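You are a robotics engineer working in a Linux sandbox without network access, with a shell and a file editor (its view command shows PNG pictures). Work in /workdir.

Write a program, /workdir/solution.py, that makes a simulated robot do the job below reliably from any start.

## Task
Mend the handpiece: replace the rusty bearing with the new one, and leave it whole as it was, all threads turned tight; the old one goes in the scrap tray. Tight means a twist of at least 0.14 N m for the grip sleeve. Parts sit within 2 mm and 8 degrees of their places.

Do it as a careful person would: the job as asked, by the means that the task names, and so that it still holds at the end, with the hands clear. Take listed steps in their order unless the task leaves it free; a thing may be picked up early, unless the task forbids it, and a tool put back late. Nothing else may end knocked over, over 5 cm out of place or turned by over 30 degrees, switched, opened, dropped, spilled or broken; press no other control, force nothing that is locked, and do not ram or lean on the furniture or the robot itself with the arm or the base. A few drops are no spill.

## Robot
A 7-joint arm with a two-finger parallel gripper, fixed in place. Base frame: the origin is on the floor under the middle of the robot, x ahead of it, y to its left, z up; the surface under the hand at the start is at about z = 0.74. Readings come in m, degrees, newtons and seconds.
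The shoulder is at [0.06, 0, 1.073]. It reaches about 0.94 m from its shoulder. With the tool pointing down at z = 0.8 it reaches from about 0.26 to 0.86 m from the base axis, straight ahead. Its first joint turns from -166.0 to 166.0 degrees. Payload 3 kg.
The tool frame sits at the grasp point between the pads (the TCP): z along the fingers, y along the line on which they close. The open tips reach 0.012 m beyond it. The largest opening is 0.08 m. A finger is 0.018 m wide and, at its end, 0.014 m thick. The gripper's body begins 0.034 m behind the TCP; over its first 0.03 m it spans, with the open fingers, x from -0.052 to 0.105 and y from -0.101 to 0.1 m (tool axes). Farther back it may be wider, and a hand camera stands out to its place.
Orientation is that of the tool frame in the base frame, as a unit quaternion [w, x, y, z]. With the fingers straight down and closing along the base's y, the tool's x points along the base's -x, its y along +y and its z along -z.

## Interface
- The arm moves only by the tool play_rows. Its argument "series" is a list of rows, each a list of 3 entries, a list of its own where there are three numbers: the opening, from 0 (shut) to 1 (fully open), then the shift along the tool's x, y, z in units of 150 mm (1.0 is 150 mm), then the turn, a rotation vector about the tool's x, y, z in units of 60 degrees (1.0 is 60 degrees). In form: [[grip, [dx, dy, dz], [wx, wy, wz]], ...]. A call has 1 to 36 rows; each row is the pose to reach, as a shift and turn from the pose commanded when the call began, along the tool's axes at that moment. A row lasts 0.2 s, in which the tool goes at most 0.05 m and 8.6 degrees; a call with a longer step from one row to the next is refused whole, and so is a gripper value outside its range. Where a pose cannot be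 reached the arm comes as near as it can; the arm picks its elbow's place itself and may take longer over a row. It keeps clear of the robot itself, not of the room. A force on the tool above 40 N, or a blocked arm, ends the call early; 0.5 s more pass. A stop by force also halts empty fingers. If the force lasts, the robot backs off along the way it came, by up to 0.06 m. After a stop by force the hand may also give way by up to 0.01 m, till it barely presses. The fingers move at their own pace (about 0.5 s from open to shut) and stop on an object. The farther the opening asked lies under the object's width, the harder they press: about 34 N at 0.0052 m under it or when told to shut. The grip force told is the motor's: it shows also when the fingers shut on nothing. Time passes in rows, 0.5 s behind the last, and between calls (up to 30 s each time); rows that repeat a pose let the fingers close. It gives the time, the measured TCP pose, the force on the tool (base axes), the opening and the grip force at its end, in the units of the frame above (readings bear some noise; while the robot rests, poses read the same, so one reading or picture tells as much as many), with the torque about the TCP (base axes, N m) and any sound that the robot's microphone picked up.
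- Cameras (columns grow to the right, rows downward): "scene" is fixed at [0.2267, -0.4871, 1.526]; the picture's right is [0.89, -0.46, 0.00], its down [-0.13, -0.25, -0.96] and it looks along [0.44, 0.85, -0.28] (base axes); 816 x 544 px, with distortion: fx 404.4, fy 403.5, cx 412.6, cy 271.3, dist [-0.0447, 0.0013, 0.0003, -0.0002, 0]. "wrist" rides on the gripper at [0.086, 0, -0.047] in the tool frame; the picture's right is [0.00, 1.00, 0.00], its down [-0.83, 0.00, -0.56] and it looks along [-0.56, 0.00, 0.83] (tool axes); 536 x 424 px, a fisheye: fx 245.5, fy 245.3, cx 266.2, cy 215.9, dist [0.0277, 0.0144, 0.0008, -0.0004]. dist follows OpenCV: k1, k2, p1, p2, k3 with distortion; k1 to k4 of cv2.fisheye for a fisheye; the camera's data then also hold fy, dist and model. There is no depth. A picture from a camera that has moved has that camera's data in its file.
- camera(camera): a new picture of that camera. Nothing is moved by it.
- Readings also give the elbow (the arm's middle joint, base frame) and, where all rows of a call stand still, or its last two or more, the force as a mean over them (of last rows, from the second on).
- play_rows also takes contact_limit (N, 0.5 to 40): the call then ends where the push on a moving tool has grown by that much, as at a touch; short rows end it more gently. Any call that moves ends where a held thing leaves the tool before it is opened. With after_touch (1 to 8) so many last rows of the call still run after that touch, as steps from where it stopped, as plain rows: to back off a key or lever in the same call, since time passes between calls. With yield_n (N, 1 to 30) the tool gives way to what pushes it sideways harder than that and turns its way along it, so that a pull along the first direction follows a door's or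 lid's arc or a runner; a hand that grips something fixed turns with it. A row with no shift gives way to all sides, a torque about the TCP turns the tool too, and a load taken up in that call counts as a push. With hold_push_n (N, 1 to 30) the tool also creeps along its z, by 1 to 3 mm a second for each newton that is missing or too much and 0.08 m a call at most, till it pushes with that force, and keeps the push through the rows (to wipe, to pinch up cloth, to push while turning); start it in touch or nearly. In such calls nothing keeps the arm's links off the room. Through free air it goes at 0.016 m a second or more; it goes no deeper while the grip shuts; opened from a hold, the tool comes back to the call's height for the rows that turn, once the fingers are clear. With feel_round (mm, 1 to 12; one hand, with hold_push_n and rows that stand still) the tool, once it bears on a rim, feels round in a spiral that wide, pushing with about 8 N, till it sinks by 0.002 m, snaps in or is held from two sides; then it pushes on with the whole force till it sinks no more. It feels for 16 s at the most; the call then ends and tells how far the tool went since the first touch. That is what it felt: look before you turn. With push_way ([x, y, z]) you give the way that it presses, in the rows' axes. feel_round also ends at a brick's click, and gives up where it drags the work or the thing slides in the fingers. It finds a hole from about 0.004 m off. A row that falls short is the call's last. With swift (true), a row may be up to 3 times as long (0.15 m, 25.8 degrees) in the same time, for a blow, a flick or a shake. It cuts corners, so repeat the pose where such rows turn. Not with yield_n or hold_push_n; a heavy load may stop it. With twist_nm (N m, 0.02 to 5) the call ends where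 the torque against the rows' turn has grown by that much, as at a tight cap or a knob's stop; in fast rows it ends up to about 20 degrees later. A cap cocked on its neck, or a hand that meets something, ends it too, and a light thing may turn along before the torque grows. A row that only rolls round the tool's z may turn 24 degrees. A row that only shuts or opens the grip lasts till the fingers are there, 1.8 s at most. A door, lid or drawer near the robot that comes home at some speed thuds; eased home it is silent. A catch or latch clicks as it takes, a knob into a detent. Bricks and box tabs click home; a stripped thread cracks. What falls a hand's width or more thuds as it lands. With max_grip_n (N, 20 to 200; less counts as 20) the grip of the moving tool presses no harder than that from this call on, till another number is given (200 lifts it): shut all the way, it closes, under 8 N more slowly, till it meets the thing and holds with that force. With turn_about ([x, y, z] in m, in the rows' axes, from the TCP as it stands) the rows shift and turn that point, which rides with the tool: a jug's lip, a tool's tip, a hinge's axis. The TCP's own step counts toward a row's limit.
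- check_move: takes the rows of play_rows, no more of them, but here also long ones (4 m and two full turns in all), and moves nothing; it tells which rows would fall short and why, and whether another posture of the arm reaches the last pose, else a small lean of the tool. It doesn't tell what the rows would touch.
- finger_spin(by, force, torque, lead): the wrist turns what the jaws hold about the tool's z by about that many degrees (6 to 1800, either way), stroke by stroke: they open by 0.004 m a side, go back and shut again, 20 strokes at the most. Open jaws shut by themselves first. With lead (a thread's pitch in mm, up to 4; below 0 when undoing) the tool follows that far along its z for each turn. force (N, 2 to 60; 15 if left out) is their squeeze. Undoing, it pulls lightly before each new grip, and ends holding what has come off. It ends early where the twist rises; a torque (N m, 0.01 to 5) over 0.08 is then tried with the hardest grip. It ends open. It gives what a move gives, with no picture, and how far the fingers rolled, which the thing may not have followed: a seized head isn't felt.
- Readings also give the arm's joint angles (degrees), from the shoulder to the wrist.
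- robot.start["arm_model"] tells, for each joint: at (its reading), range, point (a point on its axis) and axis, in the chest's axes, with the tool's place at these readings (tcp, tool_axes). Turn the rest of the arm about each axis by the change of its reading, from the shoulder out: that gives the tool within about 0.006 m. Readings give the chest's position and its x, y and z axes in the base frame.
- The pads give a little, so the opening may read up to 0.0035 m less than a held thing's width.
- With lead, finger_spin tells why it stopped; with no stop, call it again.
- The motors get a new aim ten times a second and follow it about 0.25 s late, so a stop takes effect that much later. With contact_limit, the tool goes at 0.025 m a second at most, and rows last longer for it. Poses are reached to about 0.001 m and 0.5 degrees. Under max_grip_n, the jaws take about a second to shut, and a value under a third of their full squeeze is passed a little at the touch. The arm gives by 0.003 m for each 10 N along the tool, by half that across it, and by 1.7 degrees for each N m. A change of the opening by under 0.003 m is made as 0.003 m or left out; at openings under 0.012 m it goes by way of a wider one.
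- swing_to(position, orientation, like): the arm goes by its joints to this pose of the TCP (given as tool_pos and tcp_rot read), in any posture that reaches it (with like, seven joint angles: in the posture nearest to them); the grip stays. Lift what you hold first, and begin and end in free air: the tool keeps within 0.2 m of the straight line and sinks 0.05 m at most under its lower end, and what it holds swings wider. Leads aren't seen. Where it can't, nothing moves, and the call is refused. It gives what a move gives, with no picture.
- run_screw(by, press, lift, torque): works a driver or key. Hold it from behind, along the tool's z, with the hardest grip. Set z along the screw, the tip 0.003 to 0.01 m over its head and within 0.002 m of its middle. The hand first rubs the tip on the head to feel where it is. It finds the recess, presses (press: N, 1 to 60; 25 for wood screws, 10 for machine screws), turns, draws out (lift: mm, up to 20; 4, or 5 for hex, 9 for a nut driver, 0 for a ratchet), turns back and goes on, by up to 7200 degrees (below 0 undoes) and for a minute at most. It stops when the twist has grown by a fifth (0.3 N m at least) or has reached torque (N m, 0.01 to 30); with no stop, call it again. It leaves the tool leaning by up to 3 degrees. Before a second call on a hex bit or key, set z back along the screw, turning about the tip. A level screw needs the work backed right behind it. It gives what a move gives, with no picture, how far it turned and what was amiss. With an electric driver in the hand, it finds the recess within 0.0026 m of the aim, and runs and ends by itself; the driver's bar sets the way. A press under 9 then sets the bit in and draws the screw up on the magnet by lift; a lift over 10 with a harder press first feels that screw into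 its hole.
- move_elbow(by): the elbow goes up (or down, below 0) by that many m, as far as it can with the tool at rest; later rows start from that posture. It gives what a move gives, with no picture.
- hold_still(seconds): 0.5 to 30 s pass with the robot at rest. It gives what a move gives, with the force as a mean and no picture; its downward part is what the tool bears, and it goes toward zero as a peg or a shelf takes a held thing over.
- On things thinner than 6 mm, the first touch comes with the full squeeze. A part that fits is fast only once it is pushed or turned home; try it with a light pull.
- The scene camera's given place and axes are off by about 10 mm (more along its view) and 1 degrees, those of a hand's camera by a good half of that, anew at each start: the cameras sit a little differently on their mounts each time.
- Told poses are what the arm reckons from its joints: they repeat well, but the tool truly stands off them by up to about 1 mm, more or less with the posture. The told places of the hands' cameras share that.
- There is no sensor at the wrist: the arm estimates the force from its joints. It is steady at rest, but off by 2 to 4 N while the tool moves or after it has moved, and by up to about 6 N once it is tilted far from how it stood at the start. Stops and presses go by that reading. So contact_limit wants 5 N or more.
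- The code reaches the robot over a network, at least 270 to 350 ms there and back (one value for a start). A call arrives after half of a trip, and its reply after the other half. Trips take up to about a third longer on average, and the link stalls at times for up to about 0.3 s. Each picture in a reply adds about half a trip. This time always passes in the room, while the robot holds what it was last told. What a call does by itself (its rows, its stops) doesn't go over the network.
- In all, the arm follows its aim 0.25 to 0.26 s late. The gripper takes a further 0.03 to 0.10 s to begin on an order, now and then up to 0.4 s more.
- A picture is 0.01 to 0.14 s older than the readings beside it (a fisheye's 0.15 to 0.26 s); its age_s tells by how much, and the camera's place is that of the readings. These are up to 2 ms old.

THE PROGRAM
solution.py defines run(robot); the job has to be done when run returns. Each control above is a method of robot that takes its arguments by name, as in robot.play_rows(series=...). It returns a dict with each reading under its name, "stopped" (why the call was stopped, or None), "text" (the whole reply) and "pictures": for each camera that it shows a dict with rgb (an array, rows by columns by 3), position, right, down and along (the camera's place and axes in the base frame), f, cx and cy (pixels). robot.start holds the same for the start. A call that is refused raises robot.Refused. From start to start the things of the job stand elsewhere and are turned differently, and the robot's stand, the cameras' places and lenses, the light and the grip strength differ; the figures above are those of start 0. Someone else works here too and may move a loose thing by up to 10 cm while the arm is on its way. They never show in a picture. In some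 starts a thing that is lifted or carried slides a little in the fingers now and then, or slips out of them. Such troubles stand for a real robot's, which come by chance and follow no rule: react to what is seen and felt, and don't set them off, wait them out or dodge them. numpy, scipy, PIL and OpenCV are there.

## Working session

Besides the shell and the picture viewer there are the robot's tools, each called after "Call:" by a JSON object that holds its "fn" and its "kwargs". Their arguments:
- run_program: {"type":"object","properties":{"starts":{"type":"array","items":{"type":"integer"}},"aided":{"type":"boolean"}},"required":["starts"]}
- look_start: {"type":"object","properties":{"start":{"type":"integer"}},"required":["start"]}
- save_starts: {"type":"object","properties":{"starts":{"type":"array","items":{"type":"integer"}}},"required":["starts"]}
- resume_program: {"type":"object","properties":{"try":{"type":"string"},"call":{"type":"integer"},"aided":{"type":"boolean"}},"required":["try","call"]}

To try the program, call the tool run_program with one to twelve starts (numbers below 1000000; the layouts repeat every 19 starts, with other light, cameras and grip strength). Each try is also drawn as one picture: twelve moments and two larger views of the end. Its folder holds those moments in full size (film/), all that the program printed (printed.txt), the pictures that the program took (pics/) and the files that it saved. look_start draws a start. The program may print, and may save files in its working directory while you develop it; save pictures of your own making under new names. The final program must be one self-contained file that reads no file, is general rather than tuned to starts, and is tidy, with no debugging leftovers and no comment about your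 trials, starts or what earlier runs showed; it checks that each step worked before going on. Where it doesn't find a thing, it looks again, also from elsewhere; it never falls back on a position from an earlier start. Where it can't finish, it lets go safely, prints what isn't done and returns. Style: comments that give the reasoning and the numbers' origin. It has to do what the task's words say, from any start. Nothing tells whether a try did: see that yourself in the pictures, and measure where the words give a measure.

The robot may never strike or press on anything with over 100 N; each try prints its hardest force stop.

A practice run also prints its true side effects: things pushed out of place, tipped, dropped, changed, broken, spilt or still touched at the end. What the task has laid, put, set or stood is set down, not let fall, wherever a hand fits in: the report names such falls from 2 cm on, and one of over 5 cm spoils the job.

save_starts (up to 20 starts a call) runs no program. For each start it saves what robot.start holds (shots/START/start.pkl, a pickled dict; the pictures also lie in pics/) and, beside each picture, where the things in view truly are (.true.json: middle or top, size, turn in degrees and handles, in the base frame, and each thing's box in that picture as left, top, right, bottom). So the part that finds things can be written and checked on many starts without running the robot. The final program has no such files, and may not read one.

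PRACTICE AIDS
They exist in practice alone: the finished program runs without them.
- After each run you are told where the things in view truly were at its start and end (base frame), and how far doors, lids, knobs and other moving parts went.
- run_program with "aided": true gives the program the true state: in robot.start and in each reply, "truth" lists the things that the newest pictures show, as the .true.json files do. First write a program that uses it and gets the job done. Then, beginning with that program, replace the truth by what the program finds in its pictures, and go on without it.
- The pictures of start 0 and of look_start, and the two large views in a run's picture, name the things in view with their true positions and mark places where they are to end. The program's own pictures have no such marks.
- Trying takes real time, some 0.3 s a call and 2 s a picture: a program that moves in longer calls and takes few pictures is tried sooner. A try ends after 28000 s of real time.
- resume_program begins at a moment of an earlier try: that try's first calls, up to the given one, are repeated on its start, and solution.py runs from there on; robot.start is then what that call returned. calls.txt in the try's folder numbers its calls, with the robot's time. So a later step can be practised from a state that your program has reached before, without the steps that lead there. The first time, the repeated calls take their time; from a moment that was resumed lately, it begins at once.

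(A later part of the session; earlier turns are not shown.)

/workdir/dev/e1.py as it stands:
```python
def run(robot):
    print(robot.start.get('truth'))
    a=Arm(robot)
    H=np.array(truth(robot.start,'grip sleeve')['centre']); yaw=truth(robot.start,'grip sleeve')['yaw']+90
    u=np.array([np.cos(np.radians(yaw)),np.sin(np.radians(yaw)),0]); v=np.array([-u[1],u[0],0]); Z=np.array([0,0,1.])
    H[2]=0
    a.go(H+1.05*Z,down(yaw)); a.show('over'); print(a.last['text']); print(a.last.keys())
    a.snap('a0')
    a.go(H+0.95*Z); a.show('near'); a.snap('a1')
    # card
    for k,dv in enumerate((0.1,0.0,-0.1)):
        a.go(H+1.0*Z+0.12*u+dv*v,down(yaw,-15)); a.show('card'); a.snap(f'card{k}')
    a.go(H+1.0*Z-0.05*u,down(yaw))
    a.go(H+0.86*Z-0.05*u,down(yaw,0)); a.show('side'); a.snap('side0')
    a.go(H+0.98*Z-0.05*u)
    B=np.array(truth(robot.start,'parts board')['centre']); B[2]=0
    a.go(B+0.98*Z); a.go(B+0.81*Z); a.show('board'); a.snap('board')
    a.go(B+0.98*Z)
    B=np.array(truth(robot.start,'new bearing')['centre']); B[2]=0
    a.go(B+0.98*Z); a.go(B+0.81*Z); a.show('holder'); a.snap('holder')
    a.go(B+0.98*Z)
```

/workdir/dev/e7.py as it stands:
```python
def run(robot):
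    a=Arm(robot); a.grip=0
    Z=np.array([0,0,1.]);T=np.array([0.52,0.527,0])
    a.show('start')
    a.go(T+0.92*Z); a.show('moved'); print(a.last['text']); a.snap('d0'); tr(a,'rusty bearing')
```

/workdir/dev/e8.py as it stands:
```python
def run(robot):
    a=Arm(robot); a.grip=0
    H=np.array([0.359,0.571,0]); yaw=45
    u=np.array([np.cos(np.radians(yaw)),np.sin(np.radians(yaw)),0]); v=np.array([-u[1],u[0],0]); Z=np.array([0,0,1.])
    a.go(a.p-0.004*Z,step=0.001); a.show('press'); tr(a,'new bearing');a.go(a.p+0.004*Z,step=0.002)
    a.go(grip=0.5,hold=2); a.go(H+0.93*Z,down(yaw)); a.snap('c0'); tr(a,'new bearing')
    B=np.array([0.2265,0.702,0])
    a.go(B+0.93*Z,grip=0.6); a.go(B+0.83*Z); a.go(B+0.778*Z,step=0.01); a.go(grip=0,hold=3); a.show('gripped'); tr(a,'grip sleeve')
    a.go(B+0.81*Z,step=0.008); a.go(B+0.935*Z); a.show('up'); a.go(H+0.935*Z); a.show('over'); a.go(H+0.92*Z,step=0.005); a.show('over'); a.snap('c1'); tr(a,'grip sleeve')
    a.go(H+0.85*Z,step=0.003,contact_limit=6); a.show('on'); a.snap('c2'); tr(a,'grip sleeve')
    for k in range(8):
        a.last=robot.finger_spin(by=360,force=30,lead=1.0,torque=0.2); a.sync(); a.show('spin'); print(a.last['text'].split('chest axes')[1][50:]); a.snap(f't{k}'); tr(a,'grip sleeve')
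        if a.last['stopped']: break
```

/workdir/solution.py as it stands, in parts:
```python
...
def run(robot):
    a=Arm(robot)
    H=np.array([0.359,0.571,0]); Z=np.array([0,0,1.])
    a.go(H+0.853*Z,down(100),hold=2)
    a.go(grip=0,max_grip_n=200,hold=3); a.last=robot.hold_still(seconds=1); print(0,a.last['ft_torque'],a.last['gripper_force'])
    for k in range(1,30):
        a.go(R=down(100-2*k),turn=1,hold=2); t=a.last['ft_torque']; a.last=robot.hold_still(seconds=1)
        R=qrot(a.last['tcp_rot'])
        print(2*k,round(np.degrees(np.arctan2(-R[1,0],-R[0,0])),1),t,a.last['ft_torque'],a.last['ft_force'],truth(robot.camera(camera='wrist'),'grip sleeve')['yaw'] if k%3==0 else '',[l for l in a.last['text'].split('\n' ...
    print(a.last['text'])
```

View /tmp/m.png

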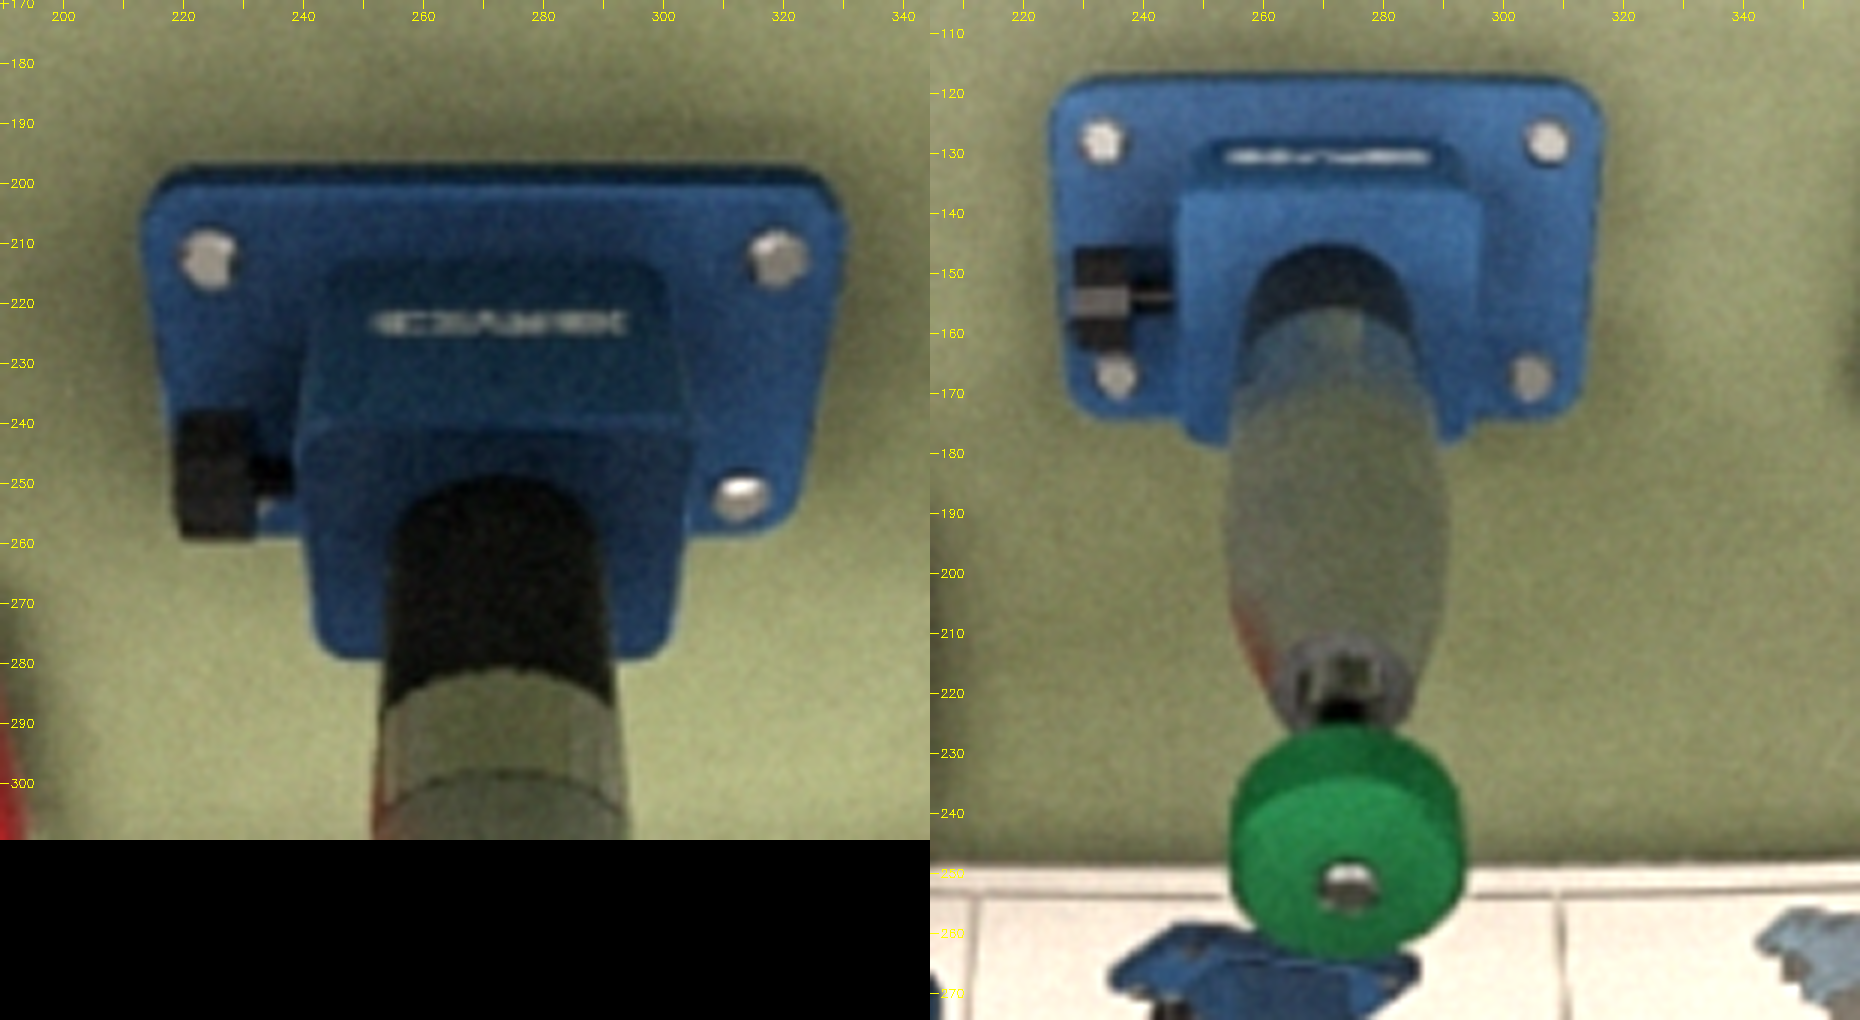

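```bash
cd /workdir; cat > dev/core1.py <<'EOF'
import numpy as np, cv2, pickle
from scipy.spatial.transform import Rotation
UP=np.array([0,0,1.])
def heading(deg): return np.array([np.cos(np.radians(deg)),np.sin(np.radians(deg)),0.])
def tool_axes(yaw,lean=0.):
    h=heading(yaw)
    return np.column_stack([-h,np.cross(UP,h),-UP])@Rotation.from_euler('y',-lean,degrees=True).as_matrix()
def quat_axes(q): return Rotation.from_quat([*q[1:],q[0]]).as_matrix()
def at(xy,z): return np.array([xy[0],xy[1],z],float)
SH=np.array([0.06,0,1.073])
def radial(p): return np.degrees(np.arctan2(p[1]-SH[1],p[0]-SH[0]))
class Arm:
    def __init__(s,robot):
        s.robot=robot; s.now=robot.start; s.opening=min(0.08,s.now['width']); s.yaw=None; s.sync(); s.k=0
    @property
    def pos(s): return np.array(s.now['tool_pos'],float)
    @property
    def axes(s): return quat_axes(s.now['tcp_rot'])
    def sync(s):
        s.p=s.pos; s.R=s.axes; s._angles()
    def _angles(s):
        y=np.degrees(np.arctan2(-s.R[0,1],s.R[1,1])); ref=radial(s.p)-s.now['joint angles'][6]
        s.yaw=ref+(y-ref+180)%360-180
        s.lean=np.degrees(np.arctan2(s.R[:,2]@heading(s.yaw),-s.R[2,2]))
    def show(s,tag):
        l=s.now
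        print(tag,'t',l['t'],'pos',l['tool_pos'],'err',np.round((s.pos-s.p)*1e3,1),'yaw %.0f lean %.0f'%(s.yaw,s.lean),'F',l['ft_force'],'T',l['ft_torque'][2],'w',l['width'],l['gripper_force'],'J',[round(j) for j in l['joint angles']],l['stopped'] or '',[x for x in l['text'].split('\n') if 'sound' in x or 'heard' in x] or '')
    def go(s,p=None,yaw=None,lean=None,opening=None,step=0.04,turn=8.,rest=1,**kw):
        p=s.p if p is None else np.array(p,float); yaw=s.yaw if yaw is None else yaw; lean=s.lean if lean is None else lean
        if opening is not None: s.opening=opening
        n=int(max(1,np.ceil(np.linalg.norm(p-s.p)/step),np.ceil(np.hypot(yaw-s.yaw,lean-s.lean)/turn)))
        f=[k/n for k in range(1,n+1)]+[1.]*rest
        way=[(s.p+(p-s.p)*t,s.yaw+(yaw-s.yaw)*t,s.lean+(lean-s.lean)*t) for t in f]
        chunk=36 if abs(yaw-s.yaw)<150 else 18
        while way:
            part,way=way[:chunk],way[chunk:]
            rows=[[s.opening/0.08,(s.R.T@(q-s.p)/0.15).tolist(),(Rotation.from_matrix(s.R.T@tool_axes(y,l)).as_rotvec(degrees=True)/60).tolist()] for q,y,l in part]
            s.now=s.robot.play_rows(series=rows,**kw)
            q,y,l=part[-1]
            if s.now['stopped']:
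                d=q-s.p; t=np.clip((s.pos-s.p)@d/max(d@d,1e-12),0,1)
                if np.linalg.norm(s.p+t*d-s.pos)<0.002:
                    s.p=s.p+t*d; s.yaw+=t*(y-s.yaw); s.lean+=t*(l-s.lean); s.R=tool_axes(s.yaw,s.lean)
                else: s.sync()
                if 'contact_limit' not in kw or 'changed by' not in s.now['stopped']: s.show('STOP')
                return False
            s.p,s.yaw,s.lean,s.R=q,y,l,tool_axes(y,l)
        if not kw and np.linalg.norm(s.pos-s.p)<0.002: s.p=s.p+0.2*(s.pos-s.p)
        return True
    def snap(s,tag):
        r=s.robot.camera(camera='wrist'); s.truth=r.get('truth')
        pickle.dump(dict(pic=r['pictures']['wrist'],reading={k:v for k,v in r.items() if k not in('pictures','truth')},now={k:v for k,v in s.now.items() if k not in('pictures','truth')},truth=r.get('truth')),open(f'{s.k:03d}_{tag}.pkl','wb')); s.k+=1
        return r
def wrist_reach(p,R):
    c=p-0.207*R[:,2]; d=SH-c; d=d-(d@R[:,2])*R[:,2]
    return np.linalg.norm(c+0.088*d/np.linalg.norm(d)-SH)
def hand_boxes(w):
    h=w/2
    return np.array([[[-.009,h,-.01],[.009,h+.014,.012]],[[-.009,-h-.014,-.01],[.009,-h,.012]],[[-.011,h,-.034],[.011,h+.027,-.01]],[[-.011,-h-.027,-.034],[.011,-h,-.01]],
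      [[-.052,-.101,-.13],[.052,.101,-.034]],[[.052,-.025,-.11],[.105,.025,-.034]],[[-.06,-.06,-.3],[.06,.06,-.13]]])
def clearance(p,R,w,pts):
    q=(pts-p)@R; B=hand_boxes(w)
    d=np.maximum(B[:,None,0]-q,q-B[:,None,1])
    c=(np.linalg.norm(np.maximum(d,0),axis=2)+np.minimum(d.max(2),0)).min()
    low=min(p[2]+np.minimum(b[0]*R[2],b[1]*R[2]).sum() for b in B[4:])-0.74
    return min(c,low)
def cyl(c,r,z0,z1):
    return np.array([[c[0]+r*np.cos(t),c[1]+r*np.sin(t),z] for t in np.arange(12)*np.pi/6 for z in np.linspace(z0,z1,int((z1-z0)/0.008)+2)])
def rect(c,yaw,a,b,z):
    u=heading(yaw);v=np.cross(UP,u)
    P=[(x,y) for x in np.linspace(-a,a,9) for y in(-b,b)]+[(x,y) for x in(-a,a) for y in np.linspace(-b,b,9)]
    return np.array([at(c,z)+x*u+y*v for x,y in P])
EOF
cat > dev/base.py <<'EOF'
class Lost(Exception): pass
def run(robot):
    try: job(robot)
    except Lost as e: print('LOST',e)
def job(robot):
    a=Arm(robot); T={}
    def upd(r):
        for t in r.get('truth') or []:
            if 'centre' in t:
                o=T.get(t['name'])
                if o and t['name'] in('scrap tray','parts board','bearing holder') and np.linalg.norm(np.subtract(o['centre'],t['centre']))>0.003: print('MOVED',t['name'],o['centre'],o['yaw'],t['centre'],t['yaw'],'t',a.now['t'])
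                T[t['name']]=t
    def snap(tag,name=None):
        upd(a.snap(tag))
        if name and name in T:
            t=T[name]; print('  ',tag,name,'inhand',np.round((np.array(t['centre'])-a.pos)@a.axes*1e3,1),'tilt',t['tilt'],'yaw',t['yaw'],'c',t['centre'],'w',a.now['width'])
    upd(robot.start)
    H=at(T['grip sleeve']['centre'],0); Y=T['grip sleeve']['yaw']+90; u=heading(Y); v=np.cross(UP,u)
    C=lambda n:np.array(T[n]['centre'])
    a.go(H+1.03*UP-0.02*u,Y,0,0.08); a.show('over'); snap('cal')
    for du,dv,z,dy,ln in [(0,0,.96,55,0),(0,0,.945,0,0),(0,0,.96,-55,0),(-.08,0,.93,0,25),(-0.02,0.1,.96,20,0),(-0.02,-0.12,.96,-10,0)]:
        a.go(H+z*UP+du*u+dv*v,Y+dy,ln); snap('cal')
    for n in('leaflet','parts board','bearing holder','scrap tray','new bearing'):
        if n in T: print(n,np.round([(C(n)-H)@u,(C(n)-H)@v],3),T[n]['yaw']+90-Y,T[n]['size'])
        else: print(n,'not in truth')
    def obst(top):
        P=[cyl(H,.0135,.78,.83),cyl(H,.0135 if top>.89 else .006,.83,top),rect(H,Y,.024,.027,.781),cyl(H-.04*v,.01,.755,.778)]
        P.append(np.array([H+(.145+.193*t)*u+s*v+(.74+.265*t)*UP for t in np.linspace(0,1,30) for s in np.linspace(-.3,.25,30)]))
        if 'scrap tray' in T: P.append(rect(C('scrap tray'),T['scrap tray']['yaw'],.055,.04,.762))
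        return np.vstack(P)
    def plan(p,w,top,leans=(0,8,16,24,-10,-20)):
        P=obst(top); best=None
        for ln in leans:
            for dy in range(-100,191,10):
                y=radial(p)+dy; R=tool_axes(y,ln)
                c=min(clearance(p+z*UP,R,w,P) for z in(0,.03)); r=max(wrist_reach(p+z*UP,R) for z in(0,.12))
                cost=abs(y-Y)/100+abs(ln)/8+max(0,.012-c)*600+max(0,r-.7)*600
                if best is None or cost<best[0]: best=(cost,y,ln,c,r)
        print('plan',np.round(p,3),np.round(best,3)); return best[1:3]
    def board(d):
        if 'parts board' in T: return at(C('parts board'),0)+d*heading(T['parts board']['yaw']+180)
        return H+(.16+d)*v
    def held(name,w):
        if a.now['width']<w-0.004:
            a.show('DROP '+name); a.go(opening=0.08); a.go(at(a.p,max(a.p[2],0.95))); snap('drop',name); a.go(at(a.p,.95),Y,0); snap('drop',name)
            print(T[name]); p=C(name)
            if p[2]>.7:
                a.go(at(p,.95),radial(p),10 if wrist_reach(at(p,.95),tool_axes(radial(p)))>.7 else 0); snap('drop',name); a.go(at(p,.9)); snap('drop',name)
            raise Lost(name)
    def carry(name,w,p,yaw,z):
        a.go(at(a.p,z),step=.02); held(name,w); snap('lift',name)
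        a.go(at(p,z),yaw); held(name,w); snap('carried',name)
    def fetch(p,yaw,ln,w,z=.95):
        a.go(at(a.p,max(z,a.p[2]))); a.go(at(p,z),yaw,ln,w)
    def grip(name):
        a.go(opening=0,rest=3,max_grip_n=200); a.show('grip'); snap('grip',name)
    def off(name): return C(name)-a.pos
    # polisher out
    yb,lb=plan(at(board(-.028),.78),.035,.886)
    fetch(H,Y,lb,.04); a.go(at(H,.904),step=.015); snap('pre'); grip('rubber polisher')
    a.go(at(H,.925),step=.004); a.show('pulled'); held('rubber polisher',.018)
    carry('rubber polisher',.018,board(-.028),yb,.935)
    a.go(at(board(-.028),.82),step=.03); held('rubber polisher',.018); snap('above','rubber polisher')
    a.go(at(board(-.028),.80),step=.01); held('rubber polisher',.018); snap('above','rubber polisher')
    a.go(at(a.p,.77),step=.004,contact_limit=6); a.show('parked'); held('rubber polisher',.018); a.go(opening=.035,rest=2); snap('parked','rubber polisher')
    # sleeve off
    fetch(H,Y,0,.045,.93); snap('pre'); a.go(at(H,.853),step=.02); snap('pre')
    a.now=robot.finger_spin(by=-1500,force=60,lead=-1.0); a.sync(); a.opening=0; a.show('spun'); print(a.now['text'].split('\n')[-3:]); snap('spun','grip sleeve')
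    ys,ls=plan(at(board(.026),.778),.04,.886)
    if ls or a.now['width']>.03:
        a.go(at(H,.856),opening=.045); a.go(at(H,.858),Y,ls,turn=8); grip('grip sleeve')
    a.go(at(H,.925),step=.01,max_grip_n=200); held('grip sleeve',.026)
    carry('grip sleeve',.026,board(.026),ys,.93)
    a.go(at(board(.026),.83),step=.03); held('grip sleeve',.026); snap('above','grip sleeve')
    a.go(at(board(.026),.805),step=.01); held('grip sleeve',.026); snap('above','grip sleeve')
    a.go(at(a.p,.77),step=.004,contact_limit=6); a.show('parked'); held('grip sleeve',.026); a.go(opening=.04,rest=2); snap('parked','grip sleeve')
    # rusty bearing
    yt,lt=plan(at(C('scrap tray'),.76),.026,.886)
    fetch(H,Y,lt,.04,.92); snap('pre'); a.go(at(H,.863),step=.02); snap('pre'); grip('rusty bearing')
    a.go(at(H,.90),step=.006); held('rusty bearing',.016)
    carry('rusty bearing',.016,C('scrap tray'),yt,.91)
    a.go(at(C('scrap tray'),.80),step=.03); held('rusty bearing',.016); snap('above','rusty bearing')
    a.go(at(C('scrap tray'),.76),step=.01,contact_limit=6); a.show('tray'); held('rusty bearing',.016); a.go(opening=.026,rest=2); a.go(at(a.p,.82)); snap('tray','rusty bearing')
    # new bearing
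    yn,ln=plan(C('new bearing'),.035,.886)
    fetch(C('new bearing'),yn,ln,.035,.91); snap('holder'); a.go(at(C('new bearing'),.82),step=.03); snap('holder'); a.go(at(C('new bearing'),.795),step=.03); snap('holder')
    a.go(at(C('new bearing'),.766),step=.01); grip('new bearing'); a.go(at(a.p,.78),step=.005); held('new bearing',.016)
    carry('new bearing',.016,H,Y,.91)
    a.go(at(H,.895),step=.008); held('new bearing',.016); snap('above','new bearing')
    a.go(at(H,.855),step=.004,contact_limit=6); a.show('on'); snap('on','new bearing'); a.go(opening=.035,rest=2); a.go(at(H,.91)); snap('seated','new bearing')
    # sleeve on
    fetch(C('grip sleeve'),ys,ls,.04,.91); snap('sleeve'); a.go(at(C('grip sleeve'),.83),step=.03); snap('sleeve'); a.go(at(C('grip sleeve'),.779),step=.015); grip('grip sleeve')
    a.go(at(a.p,.81),step=.01); held('grip sleeve',.026)
    carry('grip sleeve',.026,H,Y,.93)
    a.go(at(H,.92),step=.008); held('grip sleeve',.026); snap('above','grip sleeve')
    a.go(at(H,.85),step=.005,contact_limit=6); a.show('on'); snap('on','grip sleeve'); held('grip sleeve',.026)
    if ls: a.go(opening=.045,rest=2); a.go(at(H,.857),Y,0)
    a.now=robot.finger_spin(by=1500,force=30,lead=1.0,torque=0.22); a.sync(); a.opening=.045; a.show('spun'); print(a.now['text'].split('\n')[-3:]); snap('tight','grip sleeve')
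    a.go(at(H,.93)); a.go(yaw=Y); snap('tight','grip sleeve')
    # polisher in
    fetch(C('rubber polisher'),yb,lb,.035,.93); snap('pol'); a.go(at(C('rubber polisher'),.82),step=.03); snap('pol','rubber polisher'); a.go(at(C('rubber polisher'),.78),step=.015); grip('rubber polisher')
    a.go(at(a.p,.805),step=.008); held('rubber polisher',.018)
    carry('rubber polisher',.018,H,Y,.935)
    a.go(at(H,.92),step=.008); held('rubber polisher',.018); snap('above','rubber polisher')
    a.go(at(H,.895),step=.003,contact_limit=6); a.show('in'); snap('in','rubber polisher')
    a.go(at(H,.895),step=.002,contact_limit=18); a.show('in'); snap('in','rubber polisher')
    a.go(opening=.04,rest=2); a.go(at(H,.945),Y,0); snap('end','rubber polisher'); a.go(at(H,1.0))
EOF
cat dev/core1.py dev/base.py > solution.py
```

```text
(no output)
```

Call:
{"fn": "run_program", "kwargs": {"starts": [1,4], "aided": true}}

```text
start 1: the program ran to its end; ended at 144 s after 54 calls; force stops 0; side effects: none; picture: runs/011_start1/film.png
truly, at the start (base frame, m): new bearing middle [0.541, 0.376, 0.765], turned -38.0 degrees; grip sleeve middle [0.43, 0.501, 0.853], turned -45.0 degrees; rubber polisher middle [0.43, 0.501, 0.892], turned -45.0 degrees; scrap tray top [0.634, 0.432, 0.744], turned -43.0 degrees; parts board middle [0.317, 0.614, 0.754], turned -45.0 degrees
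truly, at the end (base frame, m): new bearing middle [0.541, 0.376, 0.765], turned -38.0 degrees; grip sleeve middle [0.43, 0.501, 0.856], turned -180.0 degrees; rubber polisher middle [0.336, 0.594, 0.768], turned -45.0 degrees; scrap tray top [0.634, 0.432, 0.744], turned -43.0 degrees; parts board middle [0.317, 0.613, 0.754], turned -45.0 degrees; bearing holder middle [0.56, 0.362, 0.753], turned -38.0 degrees; leaflet middle [0.602, 0.688, 0.873], turned -44.0 degrees; scrap tray middle [0.634, 0.432, 0.751], turned -43.0 degrees
5]  ['heard: pop']
   lift rubber polisher inhand [ 0.6 -0.4 13.1] tilt 1 yaw -45.0 c [0.43, 0.5, 0.922] w 0.0184
   carried rubber polisher inhand [ 0.4 -0.1 12.8] tilt 1 yaw -45.0 c [0.336, 0.594, 0.922] w 0.0184
   above rubber polisher inhand [ 0.5 -0.6 13. ] tilt 1 yaw -45.0 c [0.337, 0.594, 0.807] w 0.0184
   above rubber polisher inhand [-0.1 -0.4 13. ] tilt 1 yaw -45.0 c [0.337, 0.594, 0.787] w 0.0184
parked t 41.8 pos [0.3373, 0.5944, 0.7802] err [0.5 0.2 0. ] yaw 45 lean 0 F [0.5, -1.1, 1.4] T 0.07 w 0.0184 35.8 J [70, 43, -5, 101, 6, 36, 16] stopped in row 7: the force on the tool changed by as much as was asked; the commanded pose now lies on the row's line, as far along as the tool got 
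   parked rubber polisher inhand [ 1.1  0.5 12.2] tilt 3 yaw -45.0 c [0.336, 0.594, 0.768] w 0.0354
spun t 121.1 pos [0.4301, 0.5008, 0.8548] err [0. 0. 0.] yaw 276 lean 0 F [0.1, -1.2, 0.5] T -0.02 w 0.0409 0.0 J [8, 43, 49, 108, -43, 49, -196]  
['chest axes: [[1.0, 0.0, 0.0], [0.0, 1.0, 0.0], [0.0, 0.0, 1.0]]', 'fingers rolled: -951.0', 'strokes: 7']
   spun grip sleeve inhand [ 0.2 -0.1 -1.2] tilt 0 yaw -174.0 c [0.43, 0.501, 0.856] w 0.0409
plan [0.299 0.631 0.778] [4.3000e-02 4.9297e+01 0.0000e+00 6.3000e-02 5.9400e-01]
grip t 132.6 pos [0.4301, 0.5006, 0.8586] err [ 0.1 -0.4  0.5] yaw 45 lean 0 F [1.6, -2.9, 1.0] T 0.01 w 0.0256 35.7 J [44, 30, 10, 111, -8, 40, 14]  
   grip grip sleeve inhand [-0.2  0.3  2.6] tilt 0 yaw -174.0 c [0.43, 0.501, 0.856] w 0.0256
STOP t 135.1 pos [0.4305, 0.5007, 0.914] err [ 0.5 -0.3 -0. ] yaw 45 lean 0 F [0.7, 0.0, -0.2] T 0.03 w 0.0 27.9 J [43, 24, 12, 110, -6, 46, 13] stopped in row 6: the held thing left the tool; the commanded pose is now the measured one 
DROP grip sleeve t 135.1 pos [0.4305, 0.5007, 0.914] err [ 0.5 -0.3 -0. ] yaw 45 lean 0 F [0.7, 0.0, -0.2] T 0.03 w 0.0 27.9 J [43, 24, 12, 110, -6, 46, 13] stopped in row 6: the held thing left the tool; the commanded pose is now the measured one 
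   drop grip sleeve inhand [ 0.   0.4 94. ] tilt 0 yaw -180.0 c [0.43, 0.501, 0.856] w 0.08
   drop grip sleeve inhand [ 0.   0.3 93.7] tilt 0 yaw -180.0 c [0.43, 0.501, 0.856] w 0.08
{'name': 'grip sleeve', 'centre': [0.43, 0.501, 0.856], 'size': [0.027, 0.027, 0.057], 'yaw': -180.0, 'tilt': 0, 'foot_top_z': [0.828, 0.885]}
   drop grip sleeve inhand [-0.2  0.1 93.7] tilt 0 yaw -180.0 c [0.43, 0.501, 0.856] w 0.08
   drop grip sleeve inhand [ 0.2 -0.1 44. ] tilt 0 yaw -180.0 c [0.43, 0.501, 0.856] w 0.08
LOST grip sleeve

start 4: the program ran to its end; ended at 156 s after 54 calls; force stops 1, the hardest at 40 N; side effects: none; picture: runs/011_start4/film.png
truly, at the start (base frame, m): new bearing middle [0.485, 0.548, 0.765], turned -40.0 degrees; grip sleeve middle [0.395, 0.677, 0.853], turned -45.0 degrees; rubber polisher middle [0.395, 0.677, 0.892], turned -45.0 degrees; scrap tray top [0.543, 0.665, 0.744], turned 32.0 degrees
truly, at the end (base frame, m): new bearing middle [0.485, 0.548, 0.765], turned -40.0 degrees; grip sleeve middle [0.395, 0.677, 0.856], turned -174.0 degrees; rubber polisher middle [0.301, 0.771, 0.768], turned -27.0 degrees; scrap tray top [0.543, 0.665, 0.744], turned 32.0 degrees; scrap tray middle [0.543, 0.665, 0.751], turned 32.0 degrees; parts board middle [0.281, 0.79, 0.754], turned -45.0 degrees; bearing holder middle [0.504, 0.532, 0.753], turned -40.0 degrees; leaflet middle [0.655, 0.866, 0.873], turned -43.0 degrees
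1, 0.77, 0.807] w 0.0192
   above rubber polisher inhand [ 3.  -0.8 12.9] tilt 3 yaw -27.0 c [0.301, 0.77, 0.787] w 0.0192
parked t 47.7 pos [0.301, 0.7716, 0.7826] err [0.2 0.4 0. ] yaw 63 lean 8 F [-1.7, 0.3, 0.5] T -0.03 w 0.0192 40.6 J [62, 71, 21, 53, -26, 52, 20] stopped in row 7: the force on the tool changed by as much as was asked; the commanded pose now lies on the row's line, as far along as the tool got 
   parked rubber polisher inhand [ 2.7 -0.3 14.4] tilt 0 yaw -27.0 c [0.301, 0.771, 0.768] w 0.0354
STOP t 56.4 pos [0.3943, 0.6774, 0.8547] err [-0.7  0.4  0. ] yaw 45 lean 0 F [-0.4, -0.8, 0.4] T 0.02 w 0.0454 0.1 J [51, 54, 19, 70, -18, 59, 27] stopped in row 5: the force on the tool passed its limit at 40 N (the readings are from after the stop); the commanded pose is now the measured one 
spun t 130.1 pos [0.3937, 0.6786, 0.8581] err [0. 0. 0.] yaw 276 lean 0 F [-1.1, -0.9, 0.0] T -0.16 w 0.041 0.0 J [37, 62, 43, 68, -42, 65, -194]  
['stops so far: 1, the hardest at 40 N', 'fingers rolled: -951.0', 'strokes: 7']
   spun grip sleeve inhand [-1.7  1.1  2.1] tilt 0 yaw -175.0 c [0.395, 0.677, 0.856] w 0.041
plan [0.263 0.808 0.778] [3.0090e+00 4.5929e+01 2.4000e+01 2.6000e-02 6.9200e-01]
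grip t 142.3 pos [0.3944, 0.6787, 0.858] err [-0.4  1.6  0.1] yaw 45 lean 24 F [1.2, 4.2, -2.7] T 0.09 w 0.0257 41.4 J [72, 44, -9, 94, -6, 19, 27]  
   grip grip sleeve inhand [ 1.5 -1.6  1.5] tilt 0 yaw -175.0 c [0.395, 0.677, 0.856] w 0.0257
STOP t 145.0 pos [0.3949, 0.6769, 0.9203] err [-0.1 -0.1  0. ] yaw 45 lean 24 F [1.4, -0.3, -1.5] T -0.19 w 0.0 29.0 J [72, 37, -9, 96, -6, 25, 26] stopped in row 7: the held thing left the tool; the commanded pose is now the measured one 
DROP grip sleeve t 145.0 pos [0.3949, 0.6769, 0.9203] err [-0.1 -0.1  0. ] yaw 45 lean 24 F [1.4, -0.3, -1.5] T -0.19 w 0.0 29.0 J [72, 37, -9, 96, -6, 25, 26] stopped in row 7: the held thing left the tool; the commanded pose is now the measured one 
   drop grip sleeve inhand [38.4 -0.1 86.1] tilt 0 yaw -174.0 c [0.395, 0.677, 0.856] w 0.0799
   drop grip sleeve inhand [ 0.5 -0.3 93.7] tilt 0 yaw -174.0 c [0.395, 0.677, 0.856] w 0.0799
{'name': 'grip sleeve', 'centre': [0.395, 0.677, 0.856], 'size': [0.027, 0.027, 0.057], 'yaw': -174.0, 'tilt': 0, 'foot_top_z': [0.828, 0.885]}
   drop grip sleeve inhand [ 0.  -0.4 93.9] tilt 0 yaw -174.0 c [0.395, 0.677, 0.856] w 0.0799
   drop grip sleeve inhand [ 0.3 -0.2 44.1] tilt 0 yaw -174.0 c [0.395, 0.677, 0.856] w 0.0799
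LOST grip sleeve
```

```bash
cd /workdir; ls runs; cut -c1-230 runs/*_start1/printed.txt
```

```text
002_start0
003_start0
004_start0
005_start0
006_start0
007_start0
008_start0
009_start0
010_start0
011_start1
011_start4
over t 2.6 pos [0.4162, 0.4868, 1.0303] err [ 0.3 -0.   0.2] yaw 45 lean 0 F [0.3, -1.2, -0.4] T 0.03 w 0.08 0.1 J [62, 12, -8, 110, 2, 59, 7]  
leaflet [0.254 0.011] 1.0 [0.42, 0.193, 0.265]
parts board [-0.    0.16] 0.0 [0.11, 0.056, 0.028]
bearing holder [-0.006 -0.19 ] 7.0 [0.096, 0.056, 0.027]
scrap tray [ 0.095 -0.193] 2.0 [0.11, 0.08, 0.022]
new bearing [-0.01  -0.167] 7.0 [0.017, 0.017, 0.006]
plan [0.337 0.594 0.78 ] [0.0000e+00 4.5022e+01 0.0000e+00 1.8000e-02 5.7400e-01]
grip t 28.1 pos [0.4299, 0.5014, 0.9041] err [-0.1  0.3  0.1] yaw 45 lean 0 F [2.3, -1.4, -0.4] T 0.05 w 0.0184 35.6 J [63, 25, -10, 111, 6, 45, 5]  
   grip rubber polisher inhand [ 0.2 -0.4 12.1] tilt 1 yaw -45.0 c [0.43, 0.501, 0.892] w 0.0184
pulled t 30.9 pos [0.4305, 0.5008, 0.9252] err [ 0.4 -0.2  0.2] yaw 45 lean 0 F [0.9, -0.2, 0.4] T -0.14 w 0.0184 35.6 J [63, 23, -10, 110, 5, 47, 5]  ['heard: pop']
   lift rubber polisher inhand [ 0.6 -0.4 13.1] tilt 1 yaw -45.0 c [0.43, 0.5, 0.922] w 0.0184
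   carried rubber polisher inhand [ 0.4 -0.1 12.8] tilt 1 yaw -45.0 c [0.336, 0.594, 0.922] w 0.0184
   above rubber polisher inhand [ 0.5 -0.6 13. ] tilt 1 yaw -45.0 c [0.337, 0.594, 0.807] w 0.0184
   above rubber polisher inhand [-0.1 -0.4 13. ] tilt 1 yaw -45.0 c [0.337, 0.594, 0.787] w 0.0184
parked t 41.8 pos [0.3373, 0.5944, 0.7802] err [0.5 0.2 0. ] yaw 45 lean 0 F [0.5, -1.1, 1.4] T 0.07 w 0.0184 35.8 J [70, 43, -5, 101, 6, 36, 16] stopped in row 7: the force on the tool changed by as much as was asked; the command
   parked rubber polisher inhand [ 1.1  0.5 12.2] tilt 3 yaw -45.0 c [0.336, 0.594, 0.768] w 0.0354
spun t 121.1 pos [0.4301, 0.5008, 0.8548] err [0. 0. 0.] yaw 276 lean 0 F [0.1, -1.2, 0.5] T -0.02 w 0.0409 0.0 J [8, 43, 49, 108, -43, 49, -196]  
['chest axes: [[1.0, 0.0, 0.0], [0.0, 1.0, 0.0], [0.0, 0.0, 1.0]]', 'fingers rolled: -951.0', 'strokes: 7']
   spun grip sleeve inhand [ 0.2 -0.1 -1.2] tilt 0 yaw -174.0 c [0.43, 0.501, 0.856] w 0.0409
plan [0.299 0.631 0.778] [4.3000e-02 4.9297e+01 0.0000e+00 6.3000e-02 5.9400e-01]
grip t 132.6 pos [0.4301, 0.5006, 0.8586] err [ 0.1 -0.4  0.5] yaw 45 lean 0 F [1.6, -2.9, 1.0] T 0.01 w 0.0256 35.7 J [44, 30, 10, 111, -8, 40, 14]  
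   grip grip sleeve inhand [-0.2  0.3  2.6] tilt 0 yaw -174.0 c [0.43, 0.501, 0.856] w 0.0256
STOP t 135.1 pos [0.4305, 0.5007, 0.914] err [ 0.5 -0.3 -0. ] yaw 45 lean 0 F [0.7, 0.0, -0.2] T 0.03 w 0.0 27.9 J [43, 24, 12, 110, -6, 46, 13] stopped in row 6: the held thing left the tool; the commanded pose is now the measure
DROP grip sleeve t 135.1 pos [0.4305, 0.5007, 0.914] err [ 0.5 -0.3 -0. ] yaw 45 lean 0 F [0.7, 0.0, -0.2] T 0.03 w 0.0 27.9 J [43, 24, 12, 110, -6, 46, 13] stopped in row 6: the held thing left the tool; the commanded pose is now
   drop grip sleeve inhand [ 0.   0.4 94. ] tilt 0 yaw -180.0 c [0.43, 0.501, 0.856] w 0.08
   drop grip sleeve inhand [ 0.   0.3 93.7] tilt 0 yaw -180.0 c [0.43, 0.501, 0.856] w 0.08
{'name': 'grip sleeve', 'centre': [0.43, 0.501, 0.856], 'size': [0.027, 0.027, 0.057], 'yaw': -180.0, 'tilt': 0, 'foot_top_z': [0.828, 0.885]}
   drop grip sleeve inhand [-0.2  0.1 93.7] tilt 0 yaw -180.0 c [0.43, 0.501, 0.856] w 0.08
   drop grip sleeve inhand [ 0.2 -0.1 44. ] tilt 0 yaw -180.0 c [0.43, 0.501, 0.856] w 0.08
LOST grip sleeve
```

```bash
cd /workdir; python3 - <<'EOF'
s=open('dev/base.py').read()
s=s.replace("a.go(at(H,.853),step=.02); snap('pre')","a.go(at(H,.857),step=.015); snap('pre')")
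s=s.replace("""    a.now=robot.finger_spin(by=-1500,force=60,lead=-1.0); a.sync(); a.opening=0; a.show('spun'); print(a.now['text'].split('\\n')[-3:]); snap('spun','grip sleeve')
""","""    for k in range(3):
        a.now=robot.finger_spin(by=-1200,force=60,lead=-1.0); a.sync(); a.opening=0; a.show('spun'); print(a.now['text'].split('\\n')[-3:])
        if a.now['stopped']: break
    snap('spun','grip sleeve')
""")
s=s.replace("a.go(at(H,.856),opening=.045); a.go(at(H,.858),Y,ls,turn=8)","a.go(at(H,.86)); a.go(opening=.045,rest=2); a.go(at(H,.861),Y,ls,turn=8)")
s=s.replace("""    a.now=robot.finger_spin(by=1500,force=30,lead=1.0,torque=0.22); a.sync(); a.opening=.045; a.show('spun'); print(a.now['text'].split('\\n')[-3:]); snap('tight','grip sleeve')
""","""    for k in range(3):
        a.now=robot.finger_spin(by=1200,force=30,lead=1.0,torque=0.22); a.sync(); a.opening=.045; a.show('spun'); print(a.now['text'].split('\\n')[-3:])
        if a.now['stopped']: break
    snap('tight','grip sleeve')
""")
s=s.replace("a.go(at(H,.857),Y,0)","a.go(at(H,.86),Y,0)").replace("a.go(at(C('grip sleeve'),.779)","a.go(at(C('grip sleeve'),.783)")
s=s.replace("max(0,r-.7)","max(0,r-.708)").replace("a.go(at(H,.925),step=.01,max_grip_n=200)","a.go(at(H,.928),step=.01,max_grip_n=200)").replace("ys,.93)","ys,.935)").replace("H,Y,.93)","H,Y,.935)").replace("a.go(at(H,.92),step=.008); held('grip sleeve'","a.go(at(H,.925),step=.008); held('grip sleeve'").replace("a.go(at(board(.026),.805)","a.go(at(board(.026),.808)")
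open('dev/base.py','w').write(s)
s=open('dev/core1.py').read()
s=s.replace("l['stopped'] or ''","(l['stopped'] or '')[:75]")
open('dev/core1.py','w').write(s)
EOF
cat dev/core1.py dev/base.py > solution.py
```

```text
(no output)
```

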